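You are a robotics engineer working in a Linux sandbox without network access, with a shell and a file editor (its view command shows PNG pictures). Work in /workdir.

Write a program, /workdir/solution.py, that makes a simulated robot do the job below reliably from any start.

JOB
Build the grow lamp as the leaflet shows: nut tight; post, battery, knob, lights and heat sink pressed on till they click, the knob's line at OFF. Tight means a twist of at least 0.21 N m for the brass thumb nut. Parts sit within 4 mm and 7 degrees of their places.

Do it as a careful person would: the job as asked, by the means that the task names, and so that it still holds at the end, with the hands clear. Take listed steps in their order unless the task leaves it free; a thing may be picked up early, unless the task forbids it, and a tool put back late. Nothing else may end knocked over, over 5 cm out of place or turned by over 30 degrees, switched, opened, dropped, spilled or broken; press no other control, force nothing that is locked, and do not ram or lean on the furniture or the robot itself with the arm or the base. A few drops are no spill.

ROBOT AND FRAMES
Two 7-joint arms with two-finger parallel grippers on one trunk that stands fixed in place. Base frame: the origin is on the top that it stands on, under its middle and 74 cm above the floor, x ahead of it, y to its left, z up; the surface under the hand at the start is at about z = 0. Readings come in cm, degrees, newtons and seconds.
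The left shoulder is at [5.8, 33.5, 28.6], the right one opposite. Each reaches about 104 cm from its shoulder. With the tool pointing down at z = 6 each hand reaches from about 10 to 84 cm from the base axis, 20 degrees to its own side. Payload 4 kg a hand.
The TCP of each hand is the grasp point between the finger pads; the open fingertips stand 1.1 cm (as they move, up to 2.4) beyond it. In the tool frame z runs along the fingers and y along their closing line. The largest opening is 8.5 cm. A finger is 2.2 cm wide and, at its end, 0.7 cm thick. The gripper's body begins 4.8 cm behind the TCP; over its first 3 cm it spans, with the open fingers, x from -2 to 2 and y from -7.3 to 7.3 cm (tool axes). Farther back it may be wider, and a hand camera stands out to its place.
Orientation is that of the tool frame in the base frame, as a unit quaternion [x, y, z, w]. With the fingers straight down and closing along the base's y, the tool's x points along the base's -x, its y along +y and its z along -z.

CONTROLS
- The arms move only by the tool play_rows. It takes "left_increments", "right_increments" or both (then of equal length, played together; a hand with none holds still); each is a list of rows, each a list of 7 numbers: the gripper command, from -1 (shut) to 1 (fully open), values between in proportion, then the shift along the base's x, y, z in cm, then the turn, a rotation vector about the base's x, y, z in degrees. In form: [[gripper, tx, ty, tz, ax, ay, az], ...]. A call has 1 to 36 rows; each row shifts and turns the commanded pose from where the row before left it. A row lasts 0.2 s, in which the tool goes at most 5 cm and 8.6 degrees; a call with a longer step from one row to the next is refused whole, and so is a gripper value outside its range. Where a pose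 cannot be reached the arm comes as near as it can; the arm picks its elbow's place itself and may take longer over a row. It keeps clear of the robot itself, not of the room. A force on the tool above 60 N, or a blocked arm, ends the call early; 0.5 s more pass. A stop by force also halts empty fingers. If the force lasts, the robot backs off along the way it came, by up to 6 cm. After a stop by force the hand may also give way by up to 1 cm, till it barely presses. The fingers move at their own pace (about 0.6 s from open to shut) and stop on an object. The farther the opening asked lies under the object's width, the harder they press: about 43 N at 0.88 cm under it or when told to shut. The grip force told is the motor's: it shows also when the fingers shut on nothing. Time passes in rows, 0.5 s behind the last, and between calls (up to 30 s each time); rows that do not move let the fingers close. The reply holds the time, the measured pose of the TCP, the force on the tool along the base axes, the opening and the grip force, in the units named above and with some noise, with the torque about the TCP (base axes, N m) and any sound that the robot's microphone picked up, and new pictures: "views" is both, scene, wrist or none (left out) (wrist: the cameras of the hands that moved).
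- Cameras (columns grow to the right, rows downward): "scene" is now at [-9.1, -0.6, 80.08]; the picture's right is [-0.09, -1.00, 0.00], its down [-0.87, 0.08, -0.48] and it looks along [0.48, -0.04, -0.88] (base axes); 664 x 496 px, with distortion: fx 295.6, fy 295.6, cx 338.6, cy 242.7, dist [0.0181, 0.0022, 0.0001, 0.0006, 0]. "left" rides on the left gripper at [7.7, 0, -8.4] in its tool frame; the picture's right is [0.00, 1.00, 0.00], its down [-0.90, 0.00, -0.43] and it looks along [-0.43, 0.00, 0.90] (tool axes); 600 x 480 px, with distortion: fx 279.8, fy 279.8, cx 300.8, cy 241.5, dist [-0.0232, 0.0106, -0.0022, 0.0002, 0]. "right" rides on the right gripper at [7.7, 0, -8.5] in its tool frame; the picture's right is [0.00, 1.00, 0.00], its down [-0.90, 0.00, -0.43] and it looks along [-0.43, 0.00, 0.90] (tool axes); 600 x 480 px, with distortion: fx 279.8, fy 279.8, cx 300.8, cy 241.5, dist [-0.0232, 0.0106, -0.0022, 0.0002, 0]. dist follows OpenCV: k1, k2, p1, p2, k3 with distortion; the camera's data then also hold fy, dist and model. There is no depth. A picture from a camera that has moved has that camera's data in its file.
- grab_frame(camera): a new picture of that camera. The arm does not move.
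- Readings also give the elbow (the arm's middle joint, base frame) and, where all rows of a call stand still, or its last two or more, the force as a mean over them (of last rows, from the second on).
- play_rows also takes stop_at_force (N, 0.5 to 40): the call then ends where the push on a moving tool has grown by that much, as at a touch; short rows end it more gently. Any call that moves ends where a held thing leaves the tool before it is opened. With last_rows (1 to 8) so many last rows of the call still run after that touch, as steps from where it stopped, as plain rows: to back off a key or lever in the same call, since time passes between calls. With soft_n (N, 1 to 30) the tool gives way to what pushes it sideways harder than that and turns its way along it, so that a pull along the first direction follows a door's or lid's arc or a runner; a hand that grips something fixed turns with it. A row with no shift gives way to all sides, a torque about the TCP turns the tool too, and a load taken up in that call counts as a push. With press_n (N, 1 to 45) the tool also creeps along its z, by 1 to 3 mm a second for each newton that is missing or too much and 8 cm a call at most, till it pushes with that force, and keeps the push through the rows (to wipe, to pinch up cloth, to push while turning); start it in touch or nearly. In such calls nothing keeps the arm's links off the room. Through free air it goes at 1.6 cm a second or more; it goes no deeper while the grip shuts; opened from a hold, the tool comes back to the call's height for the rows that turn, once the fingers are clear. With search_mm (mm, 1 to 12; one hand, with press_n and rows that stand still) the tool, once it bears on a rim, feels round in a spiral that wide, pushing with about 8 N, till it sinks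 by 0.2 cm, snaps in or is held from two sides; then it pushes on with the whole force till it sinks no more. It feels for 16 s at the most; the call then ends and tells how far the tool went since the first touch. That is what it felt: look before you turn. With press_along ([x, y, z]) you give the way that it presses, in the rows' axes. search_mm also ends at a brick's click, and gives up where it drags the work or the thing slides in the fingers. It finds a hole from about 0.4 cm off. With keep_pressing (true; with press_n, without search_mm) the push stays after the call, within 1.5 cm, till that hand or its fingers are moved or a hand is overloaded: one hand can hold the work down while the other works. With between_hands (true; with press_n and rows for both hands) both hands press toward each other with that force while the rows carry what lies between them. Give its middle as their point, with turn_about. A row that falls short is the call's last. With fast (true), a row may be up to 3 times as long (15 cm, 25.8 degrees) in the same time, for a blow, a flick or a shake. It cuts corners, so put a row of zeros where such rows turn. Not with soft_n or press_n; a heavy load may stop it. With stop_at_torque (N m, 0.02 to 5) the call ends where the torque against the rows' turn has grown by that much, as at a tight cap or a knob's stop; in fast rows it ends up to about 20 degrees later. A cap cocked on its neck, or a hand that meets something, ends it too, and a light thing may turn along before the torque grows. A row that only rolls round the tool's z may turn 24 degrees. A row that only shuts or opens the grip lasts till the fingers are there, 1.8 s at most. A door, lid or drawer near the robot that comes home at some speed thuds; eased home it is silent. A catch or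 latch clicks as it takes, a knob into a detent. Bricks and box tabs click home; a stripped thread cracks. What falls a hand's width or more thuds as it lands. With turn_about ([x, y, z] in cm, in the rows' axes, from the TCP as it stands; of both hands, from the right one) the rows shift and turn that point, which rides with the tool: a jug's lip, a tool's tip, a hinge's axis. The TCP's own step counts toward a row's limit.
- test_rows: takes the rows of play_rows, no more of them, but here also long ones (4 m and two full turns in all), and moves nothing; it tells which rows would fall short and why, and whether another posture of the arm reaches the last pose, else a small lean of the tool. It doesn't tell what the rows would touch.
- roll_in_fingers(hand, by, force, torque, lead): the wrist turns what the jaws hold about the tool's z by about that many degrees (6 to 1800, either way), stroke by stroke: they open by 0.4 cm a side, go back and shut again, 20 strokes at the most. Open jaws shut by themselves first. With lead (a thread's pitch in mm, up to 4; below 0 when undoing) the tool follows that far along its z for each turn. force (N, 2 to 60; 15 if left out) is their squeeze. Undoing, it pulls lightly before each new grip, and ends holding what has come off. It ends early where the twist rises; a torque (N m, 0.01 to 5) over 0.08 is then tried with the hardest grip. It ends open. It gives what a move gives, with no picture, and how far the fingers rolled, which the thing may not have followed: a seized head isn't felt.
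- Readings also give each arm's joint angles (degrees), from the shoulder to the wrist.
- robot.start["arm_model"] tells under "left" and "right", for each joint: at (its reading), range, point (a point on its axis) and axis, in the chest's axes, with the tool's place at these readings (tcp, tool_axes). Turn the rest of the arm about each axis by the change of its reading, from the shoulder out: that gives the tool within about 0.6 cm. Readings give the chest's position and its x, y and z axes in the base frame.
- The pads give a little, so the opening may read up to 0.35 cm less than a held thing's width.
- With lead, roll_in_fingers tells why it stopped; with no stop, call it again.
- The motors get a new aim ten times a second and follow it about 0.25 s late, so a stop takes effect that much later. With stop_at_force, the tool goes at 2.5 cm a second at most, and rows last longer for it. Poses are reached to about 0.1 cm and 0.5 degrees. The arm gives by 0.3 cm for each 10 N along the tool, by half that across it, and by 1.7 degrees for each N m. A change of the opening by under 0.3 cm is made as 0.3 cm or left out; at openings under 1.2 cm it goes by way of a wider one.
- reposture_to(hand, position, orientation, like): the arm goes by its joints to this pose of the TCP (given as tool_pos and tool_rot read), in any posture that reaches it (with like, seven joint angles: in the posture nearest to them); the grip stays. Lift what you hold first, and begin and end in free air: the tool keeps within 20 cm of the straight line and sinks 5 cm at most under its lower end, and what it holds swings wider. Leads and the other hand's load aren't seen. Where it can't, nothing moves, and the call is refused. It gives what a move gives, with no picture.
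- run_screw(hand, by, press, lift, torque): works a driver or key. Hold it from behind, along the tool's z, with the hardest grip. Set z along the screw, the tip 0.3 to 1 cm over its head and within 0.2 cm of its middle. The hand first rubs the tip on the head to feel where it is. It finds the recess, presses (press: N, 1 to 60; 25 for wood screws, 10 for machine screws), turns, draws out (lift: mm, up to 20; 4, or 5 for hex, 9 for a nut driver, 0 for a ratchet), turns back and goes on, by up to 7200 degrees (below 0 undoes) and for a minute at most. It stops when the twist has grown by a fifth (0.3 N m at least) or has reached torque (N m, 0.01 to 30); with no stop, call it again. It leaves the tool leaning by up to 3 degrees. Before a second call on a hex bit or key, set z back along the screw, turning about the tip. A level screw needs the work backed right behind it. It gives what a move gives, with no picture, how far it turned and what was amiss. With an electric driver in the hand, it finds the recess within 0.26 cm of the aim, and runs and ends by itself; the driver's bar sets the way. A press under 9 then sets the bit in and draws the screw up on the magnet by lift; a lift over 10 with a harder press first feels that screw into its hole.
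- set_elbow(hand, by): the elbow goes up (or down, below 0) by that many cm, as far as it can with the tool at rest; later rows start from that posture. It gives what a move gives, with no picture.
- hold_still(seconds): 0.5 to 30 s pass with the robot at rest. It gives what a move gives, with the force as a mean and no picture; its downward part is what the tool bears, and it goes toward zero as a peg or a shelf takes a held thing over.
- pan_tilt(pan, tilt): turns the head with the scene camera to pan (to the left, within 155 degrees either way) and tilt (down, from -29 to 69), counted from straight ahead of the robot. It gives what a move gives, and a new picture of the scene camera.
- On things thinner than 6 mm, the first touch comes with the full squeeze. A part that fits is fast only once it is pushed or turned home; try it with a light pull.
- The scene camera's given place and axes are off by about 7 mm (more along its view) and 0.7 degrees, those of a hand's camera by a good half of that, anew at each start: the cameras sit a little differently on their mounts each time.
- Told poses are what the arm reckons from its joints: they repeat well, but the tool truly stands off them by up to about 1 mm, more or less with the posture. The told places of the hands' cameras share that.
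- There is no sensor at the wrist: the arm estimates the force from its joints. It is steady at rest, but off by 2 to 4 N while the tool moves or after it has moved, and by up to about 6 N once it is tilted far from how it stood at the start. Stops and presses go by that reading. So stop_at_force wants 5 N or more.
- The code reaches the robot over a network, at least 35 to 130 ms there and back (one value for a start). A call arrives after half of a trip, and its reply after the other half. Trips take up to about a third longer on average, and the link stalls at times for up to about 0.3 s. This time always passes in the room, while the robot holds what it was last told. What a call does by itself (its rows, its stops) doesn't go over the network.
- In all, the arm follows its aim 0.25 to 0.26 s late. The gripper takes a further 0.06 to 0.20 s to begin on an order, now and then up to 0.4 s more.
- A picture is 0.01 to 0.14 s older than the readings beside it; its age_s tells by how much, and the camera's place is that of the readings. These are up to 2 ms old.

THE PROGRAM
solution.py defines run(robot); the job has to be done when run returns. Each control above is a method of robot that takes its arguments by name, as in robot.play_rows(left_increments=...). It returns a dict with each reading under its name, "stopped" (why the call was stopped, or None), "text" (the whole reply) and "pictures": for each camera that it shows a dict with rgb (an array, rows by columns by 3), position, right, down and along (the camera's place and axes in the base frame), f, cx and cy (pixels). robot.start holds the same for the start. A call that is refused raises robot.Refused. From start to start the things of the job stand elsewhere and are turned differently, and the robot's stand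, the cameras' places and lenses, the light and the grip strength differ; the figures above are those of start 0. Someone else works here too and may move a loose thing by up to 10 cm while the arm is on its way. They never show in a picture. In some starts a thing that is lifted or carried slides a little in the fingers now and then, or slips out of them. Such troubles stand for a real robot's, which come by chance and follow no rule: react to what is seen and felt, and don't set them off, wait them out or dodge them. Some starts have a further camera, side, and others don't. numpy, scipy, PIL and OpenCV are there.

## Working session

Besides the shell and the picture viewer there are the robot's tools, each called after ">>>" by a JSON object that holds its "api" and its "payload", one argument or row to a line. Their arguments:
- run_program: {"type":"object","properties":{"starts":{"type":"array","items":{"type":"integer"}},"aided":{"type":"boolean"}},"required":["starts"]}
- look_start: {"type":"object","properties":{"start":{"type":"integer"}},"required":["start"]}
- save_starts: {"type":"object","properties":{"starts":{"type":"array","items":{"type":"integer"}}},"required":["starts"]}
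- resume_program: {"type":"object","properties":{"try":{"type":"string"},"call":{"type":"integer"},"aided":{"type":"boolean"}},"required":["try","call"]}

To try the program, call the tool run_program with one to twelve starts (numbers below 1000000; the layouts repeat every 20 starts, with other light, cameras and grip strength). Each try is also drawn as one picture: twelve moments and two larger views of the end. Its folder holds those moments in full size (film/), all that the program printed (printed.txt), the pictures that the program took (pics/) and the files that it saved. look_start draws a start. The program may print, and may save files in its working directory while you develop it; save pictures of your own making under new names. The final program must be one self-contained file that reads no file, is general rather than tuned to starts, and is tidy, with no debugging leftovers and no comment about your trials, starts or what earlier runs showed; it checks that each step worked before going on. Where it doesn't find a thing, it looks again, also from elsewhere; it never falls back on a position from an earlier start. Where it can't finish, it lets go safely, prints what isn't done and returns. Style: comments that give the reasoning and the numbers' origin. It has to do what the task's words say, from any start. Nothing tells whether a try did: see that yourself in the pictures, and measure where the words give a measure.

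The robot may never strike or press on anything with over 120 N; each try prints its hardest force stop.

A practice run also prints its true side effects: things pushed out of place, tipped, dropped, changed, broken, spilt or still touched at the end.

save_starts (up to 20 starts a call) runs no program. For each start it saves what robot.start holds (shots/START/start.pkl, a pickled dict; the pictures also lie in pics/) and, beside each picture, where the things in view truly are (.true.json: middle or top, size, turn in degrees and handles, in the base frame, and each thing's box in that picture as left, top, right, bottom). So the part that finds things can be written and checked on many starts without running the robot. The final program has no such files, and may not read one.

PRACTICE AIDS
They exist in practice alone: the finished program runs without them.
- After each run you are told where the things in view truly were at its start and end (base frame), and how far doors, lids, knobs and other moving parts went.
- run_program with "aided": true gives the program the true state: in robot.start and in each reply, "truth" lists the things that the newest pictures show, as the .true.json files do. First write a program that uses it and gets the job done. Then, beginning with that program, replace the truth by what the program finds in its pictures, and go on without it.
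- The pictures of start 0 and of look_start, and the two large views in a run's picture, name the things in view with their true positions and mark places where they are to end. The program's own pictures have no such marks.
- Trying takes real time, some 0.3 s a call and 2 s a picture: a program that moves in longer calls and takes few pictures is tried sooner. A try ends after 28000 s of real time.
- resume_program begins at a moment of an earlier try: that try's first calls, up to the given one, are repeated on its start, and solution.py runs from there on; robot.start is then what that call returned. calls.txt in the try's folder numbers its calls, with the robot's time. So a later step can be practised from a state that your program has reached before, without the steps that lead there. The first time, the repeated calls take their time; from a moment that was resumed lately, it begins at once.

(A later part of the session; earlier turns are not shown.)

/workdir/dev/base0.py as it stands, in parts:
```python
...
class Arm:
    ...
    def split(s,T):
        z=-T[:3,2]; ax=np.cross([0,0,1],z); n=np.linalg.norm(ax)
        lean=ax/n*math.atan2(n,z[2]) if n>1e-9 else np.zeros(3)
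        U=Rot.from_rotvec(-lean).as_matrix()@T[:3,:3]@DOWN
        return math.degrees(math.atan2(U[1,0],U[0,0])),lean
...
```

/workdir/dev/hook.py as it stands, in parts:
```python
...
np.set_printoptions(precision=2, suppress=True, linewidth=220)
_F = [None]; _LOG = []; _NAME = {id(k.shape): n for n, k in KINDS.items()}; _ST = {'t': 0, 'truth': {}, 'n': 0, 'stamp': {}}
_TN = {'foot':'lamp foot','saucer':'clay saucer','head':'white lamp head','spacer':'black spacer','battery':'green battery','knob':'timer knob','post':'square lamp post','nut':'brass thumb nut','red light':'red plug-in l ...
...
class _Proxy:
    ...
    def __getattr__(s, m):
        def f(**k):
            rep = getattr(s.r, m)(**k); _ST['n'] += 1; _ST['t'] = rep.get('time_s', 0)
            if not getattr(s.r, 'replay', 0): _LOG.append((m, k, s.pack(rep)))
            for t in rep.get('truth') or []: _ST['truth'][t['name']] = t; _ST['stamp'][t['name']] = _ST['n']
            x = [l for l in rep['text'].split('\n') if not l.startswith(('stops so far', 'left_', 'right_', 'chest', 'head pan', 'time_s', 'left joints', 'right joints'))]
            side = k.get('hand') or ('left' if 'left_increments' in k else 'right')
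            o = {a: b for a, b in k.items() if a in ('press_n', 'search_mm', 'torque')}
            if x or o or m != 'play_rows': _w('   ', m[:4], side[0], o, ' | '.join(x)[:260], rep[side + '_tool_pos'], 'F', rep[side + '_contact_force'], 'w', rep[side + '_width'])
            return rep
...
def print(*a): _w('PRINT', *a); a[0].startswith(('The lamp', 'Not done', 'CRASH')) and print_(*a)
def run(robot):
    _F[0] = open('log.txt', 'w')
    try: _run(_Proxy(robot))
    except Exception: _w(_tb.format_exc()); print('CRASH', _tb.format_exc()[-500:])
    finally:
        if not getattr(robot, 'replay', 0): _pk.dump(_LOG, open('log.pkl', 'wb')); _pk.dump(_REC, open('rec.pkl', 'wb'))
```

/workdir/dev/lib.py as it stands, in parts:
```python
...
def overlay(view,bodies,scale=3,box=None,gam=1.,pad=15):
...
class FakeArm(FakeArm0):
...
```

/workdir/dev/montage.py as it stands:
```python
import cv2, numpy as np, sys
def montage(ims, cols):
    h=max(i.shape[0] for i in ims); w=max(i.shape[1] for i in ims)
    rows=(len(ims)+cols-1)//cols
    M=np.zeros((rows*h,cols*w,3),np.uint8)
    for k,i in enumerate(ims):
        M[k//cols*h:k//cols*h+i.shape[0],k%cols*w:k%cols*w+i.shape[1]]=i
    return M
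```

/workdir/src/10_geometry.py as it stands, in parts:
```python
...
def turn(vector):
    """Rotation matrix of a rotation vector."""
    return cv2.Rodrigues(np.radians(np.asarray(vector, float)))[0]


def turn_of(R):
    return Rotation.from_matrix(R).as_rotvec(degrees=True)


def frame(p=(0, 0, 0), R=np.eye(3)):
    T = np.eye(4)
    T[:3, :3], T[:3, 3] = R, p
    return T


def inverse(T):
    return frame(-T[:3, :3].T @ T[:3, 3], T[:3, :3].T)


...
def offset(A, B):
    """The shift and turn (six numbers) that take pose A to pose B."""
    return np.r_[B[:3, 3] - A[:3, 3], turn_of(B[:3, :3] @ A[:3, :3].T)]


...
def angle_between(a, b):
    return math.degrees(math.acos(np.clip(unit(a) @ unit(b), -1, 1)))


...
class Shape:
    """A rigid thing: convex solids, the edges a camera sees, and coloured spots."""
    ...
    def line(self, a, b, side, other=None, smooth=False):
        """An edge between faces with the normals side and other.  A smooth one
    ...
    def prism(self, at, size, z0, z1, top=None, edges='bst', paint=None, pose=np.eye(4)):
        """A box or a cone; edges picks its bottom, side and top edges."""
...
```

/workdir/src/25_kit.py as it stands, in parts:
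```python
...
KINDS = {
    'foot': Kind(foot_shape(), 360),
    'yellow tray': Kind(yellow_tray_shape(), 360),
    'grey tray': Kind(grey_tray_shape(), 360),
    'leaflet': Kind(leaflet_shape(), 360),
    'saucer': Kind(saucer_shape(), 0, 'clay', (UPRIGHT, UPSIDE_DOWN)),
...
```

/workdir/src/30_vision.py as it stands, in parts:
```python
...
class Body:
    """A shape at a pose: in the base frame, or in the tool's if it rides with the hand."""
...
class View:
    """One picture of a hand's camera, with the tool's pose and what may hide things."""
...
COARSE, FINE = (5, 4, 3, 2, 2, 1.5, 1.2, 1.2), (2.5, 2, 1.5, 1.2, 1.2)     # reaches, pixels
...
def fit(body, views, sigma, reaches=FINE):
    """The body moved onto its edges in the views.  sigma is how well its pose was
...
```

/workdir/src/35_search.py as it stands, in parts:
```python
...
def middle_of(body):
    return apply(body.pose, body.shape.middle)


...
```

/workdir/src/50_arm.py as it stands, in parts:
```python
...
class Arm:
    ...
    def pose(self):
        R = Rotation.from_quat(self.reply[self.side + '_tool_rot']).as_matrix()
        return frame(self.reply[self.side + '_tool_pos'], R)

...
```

```bash
cd /workdir && ls -l --time-style=full-iso runs/014_start*/log.txt runs/014_start*/film.png | awk '{print $7,$9}'; dmesg 2>/dev/null | tail -5; cat runs/014_start1/printed.txt | tail -3; grep DONE runs/014_start2/log.txt | tail -1; grep -n -E "DONE|PLAN" runs/014_start3/log.txt | sed -n 17,24p; sed -n '/PLAN white/,$p' runs/014_start3/log.txt | head -40 | sed -E 's/ +/ /g' | cut -c1-220
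```

```text
07:16:44.703274533 runs/014_start1/log.txt
00:00:00.000000000 runs/014_start2/film.png
07:42:16.011330501 runs/014_start2/log.txt
00:00:00.000000000 runs/014_start3/film.png
08:04:33.627379390 runs/014_start3/log.txt
00:00:00.000000000 runs/014_start4/film.png
07:43:23.475332967 runs/014_start4/log.txt
00:00:00.000000000 runs/014_start5/film.png
07:45:55.855338536 runs/014_start5/log.txt
07:16:43.455274487 runs/014_start6/log.txt
[269 838] DONE heat sink T[28.9, -13.2, 16.3] y-9 t0 cpu 136
152:[192 677] == PLAN blue light left direct cost 1.6 slant 0 open 4.4
169:[215 723] DONE blue light T[26.3, -7.1, 15.2] y-73 t0 cpu 134
170:[215 723] == PLAN white light right direct cost 3.2 slant 20 open 4.4
195:[246 806] == PLAN white light left direct cost 1.1 slant 1 open 4.4
211:[333 1067] == PLAN white light left direct cost 1.2 slant 1 open 4.4
264:[394 1223] == PLAN white light right direct cost 1.4 slant 5 open 4.4
293:[426 1308] == PLAN white light right direct cost 1.8 slant 2 open 4.4
320:[456 1372] == PLAN white light left direct cost 2.3 slant 1 open 4.4
[215 723] == PLAN white light right direct cost 3.2 slant 20 open 4.4
[218 737] follow white light 1 ok [ 21.86 -42.33 1.5 ] y0.5 t0.5 s0.83 T[21.9, -42.3, 1.5] y86 t0
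[220 741] follow white light 1 ok [ 21.83 -42.33 1.5 ] y0.5 t0.6 s0.74 T[21.9, -42.3, 1.5] y86 t0
[220 741] follow white light 2 ok [ 21.86 -42.34 1.52] y0.6 t0.8 s0.79 T[21.9, -42.3, 1.5] y86 t0
[224 750] held [21.67 -9.74 18.18] y16.9 t2.7 s0.48 tool [ 0.02 -0.03 2.55] T[21.9, -9.8, 18.3] y102 t2
[224 750] follow head 1 ok [28.95 -7.89 14.86] y166.6 t4.4 s0.72 T[28.7, -7.7, 14.7] y167 t0
[226 754] held [23.16 -6.69 17.52] y20.5 t25.9 s0.54 tool [ 0.36 -0.01 2.2 ] T[23.0, -6.6, 17.4] y102 t6
[226 754] follow head 2 ok [28.94 -7.83 14.79] y166.9 t2.9 s0.58 T[28.7, -7.7, 14.7] y167 t0
[228 758] held [22.67 -6.38 17.21] y19.5 t14.5 s0.44 tool [ 0.25 -0.09 2.21] T[22.6, -6.4, 17.0] y100 t27
[228 758] follow head 3 ok [28.95 -7.8 14.8 ] y166.7 t0.9 s0.63 T[28.7, -7.7, 14.7] y167 t0
[230 760] held [22.4 -6.33 15.8 ] y18.4 t13.4 s0.40 tool [-0.64 -0.05 3.42] T[22.8, -6.5, 17.1] y97 t41
[230 760] follow head 4 ok [28.94 -7.79 14.8 ] y166.6 t1.1 s0.62 T[28.7, -7.7, 14.7] y167 t0
[231 762] lined [21.46 -6.03 18.55]
[233 766] play r {'press_n': 8} [21.44, -6.09, 18.05] F [0.2, 0.0, 0.8] w 2.59
[234 768] play r {'press_n': 8} [21.29, -5.98, 17.81] F [-4.3, 0.5, 6.5] w 2.59
[237 775] play r {} right hand out of reach, approached as far as the arm can: row 12 (row 12: joint 6 at its end (1 is at the shoulder); short by 0.4 cm and 3.0 degrees) [19.78, -5.26, 61.73] F [0.2, -1.1, -0.4] w 0.0
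[237 775] MOVE ENDED [22.77 -6.31 21.56] [19.78 -5.26 61.73] [143.4 27.1 115.3 50.3 -4.2 117.2 -47.6]
[240 784] repo r {} [19.31, -5.54, 49.66] F [1.1, -0.1, -0.4] w 0.0
[241 790] play r {} right hand out of reach, approached as far as the arm can: row 5 (row 5: joint 6 at its end (1 is at the shoulder); short by 0.6 cm and 4.0 degrees) [19.35, -5.5, 61.82] F [1.4, 0.4, -0.9] w 0.0
[241 790] MOVE ENDED [22.77 -6.31 21.56] [19.35 -5.5 61.82] [147. 23.1 106.1 50.2 5.1 117.5 -52.7]
[244 798] repo r {} [19.36, -5.56, 53.77] F [0.8, 0.6, -0.8] w 0.0
[245 804] play r {} right hand out of reach, approached as far as the arm can: row 5 (row 5: joint 6 at its end (1 is at the shoulder); short by 0.5 cm and 4.0 degrees) [19.94, -5.19, 61.64] F [1.2, 0.0, 0.7] w 0.0
[245 804] MOVE ENDED [22.77 -6.31 21.56] [19.94 -5.19 61.64] [142.7 26.7 115. 50. -4.8 117.5 -47.9]
[246 806] !! SETBACK in route the arm did not get there
[246 806] PRINT white light: the arm did not get there
[246 806] == PLAN white light left direct cost 1.1 slant 1 open 4.4
[248 811] repo r {} [19.35, -5.66, 57.82] F [1.7, 1.0, -0.5] w 0.0
[251 828] follow white light 1 FAIL [22.7 -6.25 15.34] y17.8 t1.2 s0.36 T[22.7, -6.3, 15.9] y97 t52
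[257 842] search white light 3 [21.88 2.29 2.55] y-29.4 t90.0 s0.17 | [ 15.85 -20.42 1.23] y78.3 t90.0 s0.16 T[22.7, -6.3, 15.9] y97 t52
[260 855] repo r {} [38.03, -57.05, 27.0] F [0.8, 0.8, -1.3] w 0.0
[270 883] repo r {} [31.33, -4.24, 26.97] F [0.5, -0.6, -1.0] w 0.0
[278 903] repo r {} [34.01, -49.07, 27.06] F [-0.6, -0.7, 0.4] w 0.0
[289 940] repo l {} [31.27, -4.53, 27.0] F [-0.7, 0.4, -1.8] w 4.44
[295 956] search white light 14 [ 9.19 -29.88 1.04] y0.1 t0.0 s0.18 | [ 5.16 -29.11 1.26] y43.5 t90.0 s0.16 T[22.7, -6.3, 15.9] y97 t52
[297 965] repo l {} [33.26, 49.46, 27.01] F [-0.7, -2.8, -1.5] w 4.44
[308 997] repo r {} [31.26, -3.88, 27.0] F [0.2, 0.1, -0.4] w 0.0
[316 1018] repo r {} [31.63, -50.06, 26.95] F [-0.3, 0.5, -1.8] w 0.0
[327 1051] repo l {} [31.62, -4.74, 26.98] F [-0.7, -0.2, 0.8] w 4.44
[333 1067] search white light 14 [ 3.49 35.1 1.31] y37.9 t90.0 s0.17 | [ 66.83 -53.93 1.37] y177.9 t90.0 s0.14 T[22.7, -6.3, 15.9] y97 t52
[333 1067] !! SETBACK in locate the white light is nowhere to be seen
```

```bash
cd /workdir && sed -n '/PLAN heat/,$p' runs/014_start5/log.txt | grep -v "follow head" | sed -E 's/ +/ /g; s/play //' | cut -c1-170 | head -62
```

```text
[244 746] == PLAN heat sink right direct cost 0.7 slant 0 open 6.5
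[246 754] follow heat sink 1 ok [ 34.33 -25.92 1.58] y89.9 t0.7 s0.94 T[34.2, -26.0, 1.6] y-90 t0
[248 758] follow heat sink 1 ok [ 34.36 -25.85 1.57] y89.9 t1.4 s0.90 T[34.2, -26.0, 1.6] y-90 t0
[248 758] follow heat sink 2 ok [ 34.38 -25.85 1.59] y89.9 t1.8 s0.84 T[34.2, -26.0, 1.6] y-90 t0
[252 770] held [36.29 2.79 19.25] y-80.5 t2.8 s0.78 tool [ 0.03 -0.08 1.5 ] T[36.3, 2.9, 19.4] y100 t2
[254 774] held [32.93 2.19 18.25] y-79.1 t0.1 s0.80 tool [ 0.02 -0.09 1.51] T[33.0, 2.3, 18.4] y102 t4
[254 774] lined [32.95 2.11 17.76]
[256 777] r {'press_n': 8} [33.01, 2.17, 18.28] F [0.9, -2.4, 5.4] w 4.71
[257 779] r {'press_n': 8} [33.01, 2.18, 18.16] F [0.6, -2.6, 6.9] w 4.71
[258 782] r {'press_n': 18} [33.02, 2.18, 18.15] F [-0.6, -5.6, 17.0] w 4.71
[259 784] r {'press_n': 28} [33.04, 2.17, 18.1] F [-0.6, -9.4, 28.6] w 4.71
[264 794] r {'press_n': 10} [32.94, 2.13, 20.29] F [-3.2, -2.7, 10.9] w 0.0
[265 796] r {'press_n': 22} [32.95, 2.13, 20.28] F [-5.1, -5.7, 22.6] w 0.0
[266 799] r {'press_n': 32} [32.96, 2.12, 20.27] F [-6.5, -8.0, 32.4] w 0.0
[267 801] r {'press_n': 40} [32.93, 2.11, 20.27] F [-5.9, -9.5, 39.6] w 0.0
[268 803] r {'press_n': 45} [32.94, 2.11, 20.26] F [-6.7, -10.9, 45.5] w 0.0
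[269 804] MOVE ENDED [32.94 2.11 17.76] [32.94 2.11 20.26] [ 34.7 26.2 -26.1 96.1 13.8 60.2 34.8]
[270 806] MOVE ENDED [32.94 2.11 24.26] [32.87 2.13 21.69] [ 34.2 25.5 -26.7 94.2 12.8 63.3 35.6]
[271 807] follow heat sink 1 ok [33.01 2.26 16.27] y-78.5 t1.7 s0.78 T[33.1, 2.4, 16.8] y101 t0
[271 807] !! SETBACK in mount it is not fast
[271 807] PRINT heat sink: it is not fast
[271 807] == PLAN heat sink right direct cost 0.6 slant 2 open 6.5
[273 810] follow heat sink 1 ok [33.07 2.26 16.7 ] y-78.5 t1.8 s0.89 T[33.1, 2.4, 16.8] y101 t0
[275 814] follow heat sink 1 ok [33.06 2.22 16.73] y-78.5 t2.1 s0.87 T[33.1, 2.4, 16.8] y101 t0
[275 814] follow heat sink 2 ok [33.03 2.23 16.76] y-78.5 t4.9 s0.85 T[33.1, 2.4, 16.8] y101 t0
[279 821] held [36.32 2.81 19.43] y-80.7 t3.1 s0.80 tool [-0.02 -0.09 1.52] T[36.4, 2.9, 19.6] y100 t4
[281 824] held [33.02 2.18 18.25] y-78.3 t0.3 s0.78 tool [-0.03 -0.1 1.54] T[33.1, 2.3, 18.4] y103 t5
[281 824] lined [32.99 2.16 17.8 ]
[283 828] r {'press_n': 8} [33.05, 2.21, 18.36] F [-0.3, -0.5, 7.0] w 4.71
[284 830] r {'press_n': 8} [33.05, 2.22, 18.32] F [-1.0, -1.2, 7.5] w 4.71
[285 847] r {'press_n': 12, 'search_mm': 3} the right tool went since the first touch: [-0.36, -0.26, -0.35] [32.72, 1.96, 17.95] F [4.3, -3.9, 7.1] w 4.71
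[286 849] r {'press_n': 10} [32.72, 1.97, 17.93] F [5.1, -4.0, 9.1] w 4.71
[287 851] r {'press_n': 18} [32.73, 2.0, 17.9] F [4.0, -5.9, 16.0] w 4.71
[288 854] r {'press_n': 28} [32.74, 2.0, 17.87] F [1.3, -10.6, 27.9] w 4.71
[293 864] r {'press_n': 10} [33.03, 2.21, 20.17] F [3.1, -2.5, 9.7] w 0.0
[294 867] r {'press_n': 22} [33.03, 2.2, 20.15] F [1.6, -5.6, 21.3] w 0.0
[295 869] r {'press_n': 32} [33.04, 2.2, 20.14] F [-0.8, -8.6, 32.5] w 0.0
[296 871] r {'press_n': 40} [33.05, 2.19, 20.12] F [-2.0, -11.0, 40.4] w 0.0
[297 873] r {'press_n': 45} [33.06, 2.18, 20.1] F [-2.9, -13.0, 46.3] w 0.0
[298 874] MOVE ENDED [33.06 2.18 17.6 ] [33.07 2.18 20.09] [ 33.1 26.3 -27.5 96.6 13.8 59.2 35. ]
[299 876] MOVE ENDED [33.07 2.18 24.09] [32.95 2.15 21.54] [ 33.4 26. -27.7 94.1 13.2 63.3 35.2]
[300 877] follow heat sink 1 ok [32.89 2.17 15.81] y-80.2 t3.2 s0.54 T[32.8, 2.2, 16.6] y103 t2
[300 877] !! SETBACK in mount it is not fast
[300 877] PRINT heat sink: it is not fast
[300 877] == PLAN heat sink right direct cost 2.1 slant 3 open 6.5
[302 886] follow heat sink 1 ok [32.91 2.24 15.87] y-79.3 t0.9 s0.60 T[32.8, 2.2, 16.6] y103 t2
[304 889] follow heat sink 1 ok [32.9 2.28 15.99] y-79.5 t2.2 s0.58 T[32.8, 2.2, 16.6] y103 t2
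[304 889] follow heat sink 2 ok [32.9 2.31 16.07] y-79.0 t4.9 s0.59 T[32.8, 2.2, 16.6] y103 t2
[308 900] held [36.63 2.99 19.73] y102.2 t5.3 s0.65 tool [-0.16 -0.05 1.65] T[36.7, 3.1, 20.1] y-78 t3
[310 903] held [33.12 2.45 18.34] y101.8 t1.3 s0.68 tool [-0.09 -0.07 1.63] T[33.2, 2.4, 18.7] y-78 t5
[310 903] lined [33.17 2.24 17.91]
[312 907] r {'press_n': 8} [33.23, 2.2, 17.9] F [-0.5, -2.9, 6.5] w 4.71
[313 909] r {'press_n': 8} [33.18, 2.21, 17.78] F [-0.5, -2.9, 6.9] w 4.71
[314 912] r {'press_n': 18} [33.18, 2.21, 17.74] F [-2.8, -4.6, 18.2] w 4.71
[315 914] r {'press_n': 28} [33.2, 2.22, 17.7] F [-4.7, -8.0, 28.6] w 4.71
[320 924] r {'press_n': 10} [33.07, 2.42, 19.99] F [0.4, -3.4, 10.6] w 0.0
[321 927] r {'press_n': 10} [33.07, 2.41, 19.99] F [0.6, -2.0, 8.7] w 0.0
[322 929] r {'press_n': 22} [33.07, 2.42, 19.96] F [-0.4, -4.5, 21.3] w 0.0
[323 931] r {'press_n': 32} heard: snap [33.04, 2.37, 19.85] F [-2.5, -8.8, 31.2] w 0.0
[325 934] follow heat sink 1 ok [33. 2.28 16.28] y102.3 t1.6 s0.90 T[33.1, 2.3, 16.3] y-78 t0
[325 934] DONE heat sink T[33.1, 2.3, 16.3] y-78 t0 cpu 149
[326 941] PRINT The lamp is built.
```

```bash
cd /workdir && cat > dev/err.py <<'E'
"""errors of fits against truth, in tool axes"""
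from lib import *
import collections
D=collections.defaultdict(list)
for d in sorted(sum((glob.glob(f'/workdir/runs/{a}*/rec.pkl') for a in sys.argv[1:]),[])):
    R=pickle.load(open(d,'rb')); per=collections.defaultdict(list)
    for r in R:
        t=r['truth']
        if not t or t['tilt']>15: continue
        e=r['tool'][:3,:3].T@(r['middle']-np.array(t['centre']))
        tilt=angle_between(r['pose'][:3,2],Z)
        D[r['kind'],r['name']].append(np.r_[e,abs(tilt-t['tilt']),r['score']])
        if r['kind']=='follow' and r['name']!='foot': per[r['side']].append(e)
    print(d.split('/')[-2],*(f"{s[0]} {np.median(v,0)}" for s,v in per.items()))
for k,v in sorted(D.items()):
    v=np.array(v); print(f'{k[0]:6s} {k[1]:11s} {len(v):3d} med',np.median(v[:,:3],0),'p90',np.percentile(np.abs(v[:,:3]),90,0),'tilt %.1f %.1f'%(np.median(v[:,3]),v[:,3].max()),'s %.2f %.2f'%(v[:,4].min(),np.median(v[:,4])))
E
python3 dev/err.py 014; grep calib runs/014_start[2-5]/log.txt | cut -d: -f2 | sed -E 's/ +/ /g'
```

```text
[33 88] calib right 0.71 [-0.01 -0.09 0.53 -0.04 0.25 0.12]
[33 88] calib left 0.74 [ 0.34 -0.18 -0.24 -0.16 -0.12 -0.03]
[37 141] calib left 0.72 [ 0.37 -0.23 -0.28 -0.27 -0.15 -0.16]
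[31 82] calib right 0.66 [-0.12 0.1 -0.52 -0.24 0.39 0.34]
[31 82] calib left 0.66 [ 0.32 0.45 -0.55 0.31 0.38 0.29]
[35 134] calib left 0.62 [ 0.28 0.32 -0.5 0.14 0.44 0.33]
[33 87] calib right 0.73 [-0.14 0.26 -0.27 -0.44 0.37 -0.33]
[33 87] calib left 0.67 [ 0.25 -0.48 -0.19 0.52 -0.37 -0.06]
[37 102] calib left 0.68 [ 0.22 -0.53 -0.22 0.49 -0.35 0.08]
[37 95] calib right 0.76 [-0.38 0.24 0.97 -0.43 0.09 0.61]
[37 95] calib left 0.70 [ 0.09 0.33 -0.31 0.33 -0.62 0.26]
[41 110] calib left 0.67 [ 0.07 0.12 -0.28 0.03 -0.6 0.3 ]
```

```bash
cd /workdir && ls -la runs/014_start2 runs/014_start5 | cut -c20-; python3 -c "
import pickle;R=pickle.load(open('runs/014_start2/rec.pkl','rb'));print(len(R),R[3])"
```

```text
 agent    4096 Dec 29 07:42 .
 agent    4096 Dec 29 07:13 ..
 agent    5818 Jan  1  1970 calls.txt
 agent    4096 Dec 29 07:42 film
 agent 1375460 Jan  1  1970 film.png
 agent   19624 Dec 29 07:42 log.txt
 agent    4096 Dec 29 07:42 pics
 agent      19 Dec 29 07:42 printed.txt
 agent   85666 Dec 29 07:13 solution.py



 agent    4096 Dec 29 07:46 .
 agent    4096 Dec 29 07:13 ..
 agent    7052 Jan  1  1970 calls.txt
 agent    4096 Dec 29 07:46 film
 agent 1324362 Jan  1  1970 film.png
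 agent   23683 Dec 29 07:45 log.txt
 agent    4096 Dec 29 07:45 pics
 agent      19 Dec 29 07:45 printed.txt
 agent   85666 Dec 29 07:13 solution.pyTraceback (most recent call last):
  File "<string>", line 2, in <module>
    import pickle;R=pickle.load(open('runs/014_start2/rec.pkl','rb'));print(len(R),R[3])
                                ~~~~^^^^^^^^^^^^^^^^^^^^^^^^^^^^^^^^
FileNotFoundError: [Errno 2] No such file or directory: 'runs/014_start2/rec.pkl'
```

```bash
cd /workdir && sed -i "s/if not getattr(s.r, 'replay', 0):/if not _REPLAY:/; s/if not getattr(robot, 'replay', 0):/if not _REPLAY:/; s/^_F = \[None\];/_REPLAY = False; _F = [None];/" dev/hook.py && grep -c _REPLAY dev/hook.py && cat dev/montage.py && cat >> dev/lib.py <<'E'
import json
def pic_view(run,i,width,corr):
    """the i-th picture after the start's of a run, without log.pkl"""
    fs=[f for f in sorted(glob.glob(f'/workdir/runs/{run}/pics/*.png')) if '/000_' not in f]; f=fs[i]; side='left' if 'left' in f else 'right'
    p=json.load(open(f[:-3]+'json')); p['rgb']=cv2.imread(f)[...,::-1].copy()
    return View(FakeArm(side,np.array(corr,float)),{'pictures':{side:p},side+'_width':width})
E
cat > dev/x.py <<'E'
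from lib import *
import re
L=open('runs/014_start5/log.txt').read().split('\n')
fs=[f for f in sorted(glob.glob('runs/014_start5/pics/*.png')) if '/000_' not in f]; print(len(fs),[f[-13:-4] for f in fs[-16:]])
ims=[cv2.imread(f)[::-1,::-1] for f in fs[-15:-10]]
fs=[f for f in sorted(glob.glob('runs/014_start3/pics/*.png')) if '/000_' not in f]; print([(i,f[-13:-4]) for i,f in enumerate(fs)][60:76])
cv2.imwrite('view/a.png',np.vstack([np.hstack(ims[:2]),np.hstack(ims[2:4])]))
E
python3 dev/x.py
```

```text
3
import cv2, numpy as np, sys
def montage(ims, cols):
    h=max(i.shape[0] for i in ims); w=max(i.shape[1] for i in ims)
    rows=(len(ims)+cols-1)//cols
    M=np.zeros((rows*h,cols*w,3),np.uint8)
    for k,i in enumerate(ims):
        M[k//cols*h:k//cols*h+i.shape[0],k%cols*w:k%cols*w+i.shape[1]]=i
    return M
84 ['288_right', '290_right', '292_right', '296_right', '298_right', '316_right', '318_right', '320_right', '325_right', '327_right', '347_right', '349_right', '351_right', '355_right', '357_right', '373_right']
[(60, '/239_left'), (61, '/241_left'), (62, '/254_left'), (63, '258_right'), (64, '260_right'), (65, '264_right'), (66, '266_right'), (67, '268_right'), (68, '270_right'), (69, '/293_left'), (70, '/295_left'), (71, '/297_left'), (72, '/299_left'), (73, '304_right'), (74, '307_right'), (75, '309_right')]
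```

View /workdir/view/a.png

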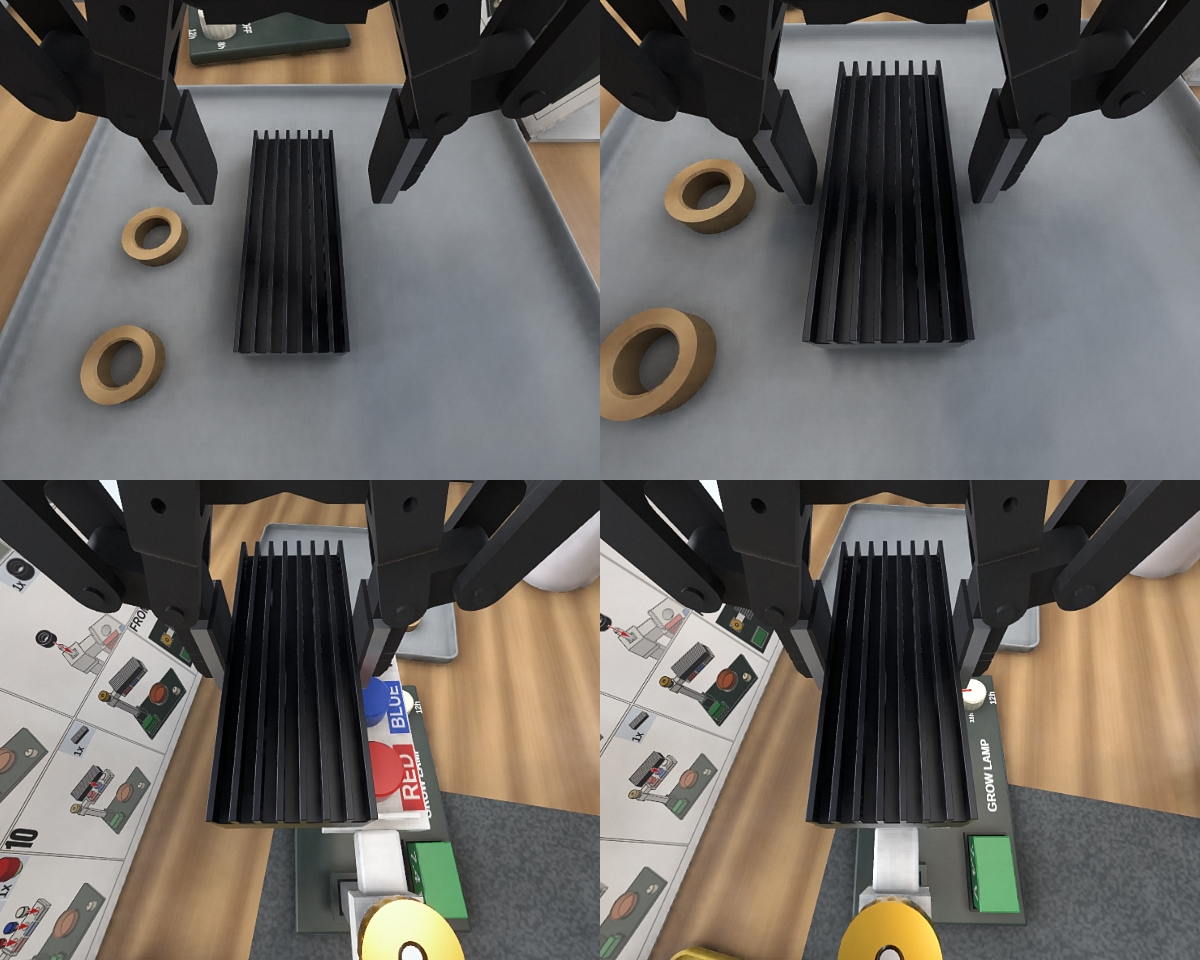

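```bash
cd /workdir && cat > dev/x.py <<'E'
from lib import *
fs=[f for f in sorted(glob.glob('runs/014_start3/pics/*.png')) if '/000_' not in f]
ims=[cv2.resize(cv2.imread(fs[i])[::-1,::-1][110:290,200:400],None,fx=2,fy=2,interpolation=cv2.INTER_CUBIC) for i in (64,65,66,67,68,59)]
cv2.imwrite('view/a.png',montage(ims,3))
E
python3 dev/x.py
```

```text
(no output)
```

View /workdir/view/a.png

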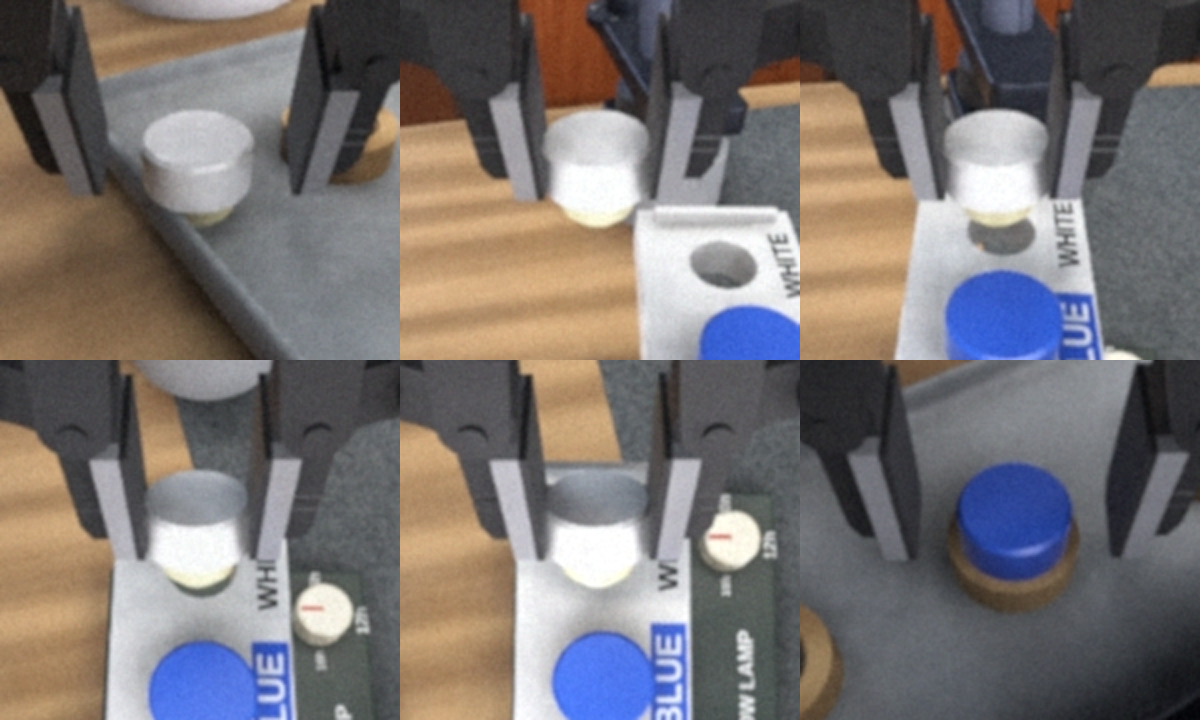

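```bash
cd /workdir && for k in 2 3 4 5; do awk '/PLAN/{n=$5" "$6; f=1} /held/&&f{f=0; print n, $0}' runs/014_start$k/log.txt | head -11 | sed -E 's/ +/ /g; s/\[[0-9]+ [0-9]+\] held//; s/ y-?[0-9.]+//g' | cut -c1-120; done
```

```text
saucer right  [29.56 -9.36 4.16] t0.9 s0.84 tool [ 0.01 -0.01 1.09] T[29.6, -9.3, 4.2] t1
battery right  [39.46 -4.96 5.21] t0.4 s0.87 tool [0.02 0.01 2.06] T[39.6, -4.9, 5.4] t0
knob right  [26.56 -6.09 4.89] t0.5 s0.59 tool [-0.04 0.01 1.97] T[26.5, -5.9, 4.9] t1
post right  [ 38.21 -18.6 14.82] t0.4 s0.75 tool [0.03 0. 6.81] T[38.3, -18.6, 15.0] t0
head right  [ 30.71 -17.14 20.55] t0.2 s0.75 tool [-7.52 -0.04 1.77] T[30.8, -17.1, 20.6] t0
spacer right  [ 38.07 -18.48 20.2 ] t0.5 s0.76 tool [-0.04 0.01 2.07] T[38.1, -18.4, 20.2] t1
nut right  [ 42.08 -14.7 20.37] t0.7 s0.83 tool [0.02 0.01 2.16] T[42.1, -14.5, 20.4] t1
red light  [ 31.92 -17.29 17.91] t1.0 s0.70 tool [-0.14 -0. 2.53] T[32.0, -17.3, 18.1] t2
blue light  [ 28.3 -16.63 17.98] t4.5 s0.53 tool [ 0.07 -0.02 2.52] T[28.4, -16.6, 18.1] t2
white light  [25.66 -9.16 17.95] t3.9 s0.53 tool [-0.16 -0.04 2.56] T[25.8, -9.2, 18.1] t0
heat sink  [29.49 -9.81 19.31] t1.2 s0.90 tool [-0.03 -0. 1.51] T[29.5, -9.8, 19.3] t0
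saucer left  [ 26.52 -10.29 4.62] t1.2 s0.83 tool [-0.02 -0. 1.06] T[26.4, -10.2, 4.5] t1
battery right  [37.42 0.74 5.13] t1.8 s0.81 tool [-0.05 -0.01 2.26] T[37.6, 0.7, 5.3] t1
knob right  [20.35 -2.35 4.9 ] t0.5 s0.67 tool [-0.14 -0.01 2.23] T[20.4, -2.3, 4.9] t1
post right  [ 35.1 -13.14 14.6 ] t0.8 s0.74 tool [-0.03 0. 6.77] T[35.2, -13.1, 14.7] t1
head right  [ 27.7 -11.32 20.45] t0.4 s0.53 tool [-7.53 0.03 1.83] T[27.8, -11.3, 20.5] t0
spacer right  [ 35.08 -12.85 20.23] t0.7 s0.71 tool [-0.07 -0.01 2.51] T[35.2, -12.8, 20.3] t0
nut right  [ 35.09 -12.91 20.54] t1.1 s0.74 tool [ 0.02 -0.01 2.07] T[35.2, -12.9, 20.5] t0
red light  [ 29.03 -11.39 18.01] t1.6 s0.76 tool [-0.09 0.01 2.66] T[29.0, -11.4, 18.2] t1
blue light  [ 25.48 -10.58 17.89] t5.6 s0.58 tool [-0.17 0.03 2.73] T[25.5, -10.5, 18.2] t2
white light  [21.67 -9.74 18.18] t2.7 s0.48 tool [ 0.02 -0.03 2.55] T[21.9, -9.8, 18.3] t2
white light  [21.99 -9.78 18.49] t6.5 s0.54 tool [0.08 0.01 2.2 ] T[21.5, -9.6, 18.6] t54
saucer left  [25.71 -0.71 4.28] t0.5 s0.85 tool [0.08 0. 1.08] T[25.8, -0.7, 4.2] t0
battery right  [18.61 -8.33 5.19] t0.4 s0.85 tool [-0. -0.06 2.14] T[18.8, -8.3, 5.3] t1
knob right  [37.1 -1.79 4.66] t1.0 s0.53 tool [-0.09 -0.09 2.14] T[37.2, -1.6, 4.8] t1
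post right  [16.39 -1.71 14.91] t0.5 s0.64 tool [0.04 0.01 6.72] T[16.5, -1.7, 14.8] t1
head right  [23.76 -0.59 20.64] t1.0 s0.77 tool [ 7.45 -0.07 1.75] T[23.9, -0.7, 20.6] t1
spacer right  [16.6 -1.66 20.31] t0.8 s0.70 tool [ 0.01 -0.1 2.2 ] T[16.7, -1.7, 20.2] t1
nut right  [16.59 -1.74 20.59] t0.6 s0.79 tool [-0. -0.1 2.02] T[16.7, -1.8, 20.5] t0
saucer left  [29.12 1.48 4.39] t0.3 s0.87 tool [-0. 0.07 1.11] T[29.3, 1.5, 4.3] t0
battery right  [21.01 8.91 5.14] t0.6 s0.85 tool [-0.16 -0.11 2.15] T[21.0, 9.0, 5.4] t1
knob left  [28.6 -9.34 4.87] t0.6 s0.65 tool [-0.08 0.06 2. ] T[28.7, -9.3, 4.9] t1
post right  [34.42 12.74 14.97] t0.7 s0.72 tool [ 0.05 -0.09 6.69] T[34.4, 12.7, 15.0] t0
head right  [35.95 5.34 20.69] t1.1 s0.76 tool [-7.51 -0.06 1.64] T[36.0, 5.4, 20.7] t1
spacer right  [34.17 13.48 20.11] t0.4 s0.85 tool [-0.06 -0.09 2.48] T[34.2, 13.5, 20.1] t0
nut right  [34.18 13.42 20.46] t0.7 s0.78 tool [ 0.03 -0.09 2.08] T[34.3, 13.4, 20.5] t1
red light  [28.85 5.49 18.06] t2.9 s0.60 tool [-0.04 0.06 2.71] T[29.0, 5.4, 18.2] t3
blue light  [29.32 1.68 18.19] t4.6 s0.62 tool [-0.04 0.05 2.44] T[29.5, 1.6, 18.3] t0
white light  [37.01 -0.87 18.03] t1.8 s0.50 tool [-0.09 -0.07 2.67] T[37.1, -0.8, 18.2] t0
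heat sink  [36.29 2.79 19.25] t2.8 s0.78 tool [ 0.03 -0.08 1.5 ] T[36.3, 2.9, 19.4] t2
```

```bash
cd /workdir && grep -h search_mm runs/014_start[2-5]/log.txt | head -3 | cut -c1-420; cat > dev/x.py <<'E'
from lib import *
def sink(L=12.3,W=4.7,h=1.6,H=2.4,t=0.2):
    s = Shape().prism(O, (L, W), 0, h, edges='bs', paint='black')
    fins=np.linspace(t/2-W/2,W/2-t/2,8)
    for y in fins[[0,-1]]: s.prism((0,y),(L,t),h,H,edges='st')
    for x in (-1,1):
        for y in fins[1:-1]:
            s.line((x*L/2,y-t/2,H),(x*L/2,y+t/2,H),Z,x*X)
            for e in (-1,1): s.line((x*L/2,y+e*t/2,h),(x*L/2,y+e*t/2,H),e*Y,x*X)
        for a,b in zip(fins,fins[1:]): s.line((x*L/2,a+t/2,h),(x*L/2,b-t/2,h),Z,x*X)
    return s
c=[-0.38,0.24,0.97,-0.43,0.09,0.61]
V=[pic_view('014_start5',i,w,c) for i,w in ((-15,6.5),(-14,6.5),(-13,4.7),(-12,4.7))]
T0=frame((34.3,-25.9,.4),turn(90*Z)); ims=[]
for sh in (KINDS['heat sink'].shape,sink()):
    for v in V[:2]:
        b=fit(Body(sh,T0),[v],[.3,.3,.3,5,5,3],COARSE); print(middle_of(b),turn_of(b.pose[:3,:3]@T0[:3,:3].T),'%.2f'%b.score)
    h=Body(sh,inverse(V[1].tool)@frame(b.pose[:3,3]*[1,1,0]+.4*Z,T0[:3,:3]),True)
    for v in V[2:]:
        g=fit(h,[v],[.2,.06,.2,1,5,3],COARSE); print('held',offset(h.pose,g.pose),'%.2f'%g.score)
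    ims+= [overlay(V[1],[b],500),overlay(V[3],[g],500)]
cv2.imwrite('view/a.png',montage(ims,4))
E
python3 dev/x.py
```

```text
[213 718]     play r {'press_n': 12, 'search_mm': 3} the right tool went since the first touch: [0.04, -0.11, -0.1] | stopped in row 7 (right hand): it sank and bears again, or is held from two sides; the commanded pose is now the measured one [29.35, -13.57, 18.12] F [-0.2, 2.6, -1.2] w 2.55
[68 222]     play r {'press_n': 12, 'search_mm': 3} the right tool went since the first touch: [-0.21, 0.08, -0.6] | stopped in row 7 (right hand): it sank and bears again, or is held from two sides; the commanded pose is now the measured one [36.48, -2.56, 4.85] F [0.6, 1.0, 1.3] w 2.81
[354 1130]     play l {'press_n': 12, 'search_mm': 3} the left tool went since the first touch: [0.56, 0.03, -0.16] | stopped in row 7 (left hand): it sank and bears again, or is held from two sides; the commanded pose is now the measured one [22.23, -6.08, 17.79] F [1.0, -0.2, -1.3] w 2.56
[ 34.27 -25.8    1.61] [-0.01  4.96 -0.06] 0.93
[ 34.32 -25.8    1.59] [-0.06  5.98 -0.08] 0.89
held [-0.   -0.04  0.08 -0.63  0.17 -0.05] 0.72
held [ 0.   -0.03  0.08 -1.13  0.35 -0.03] 0.64
[ 34.33 -25.92   1.6 ] [ 0.21  0.68 -0.05] 0.91
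[ 34.37 -25.94   1.58] [ 0.12  0.93 -0.07] 0.91
held [ 0.01 -0.12  0.03  0.3  -0.1   0.02] 0.90
held [ 0.   -0.13  0.02  0.51 -0.12  0.04] 0.91
```

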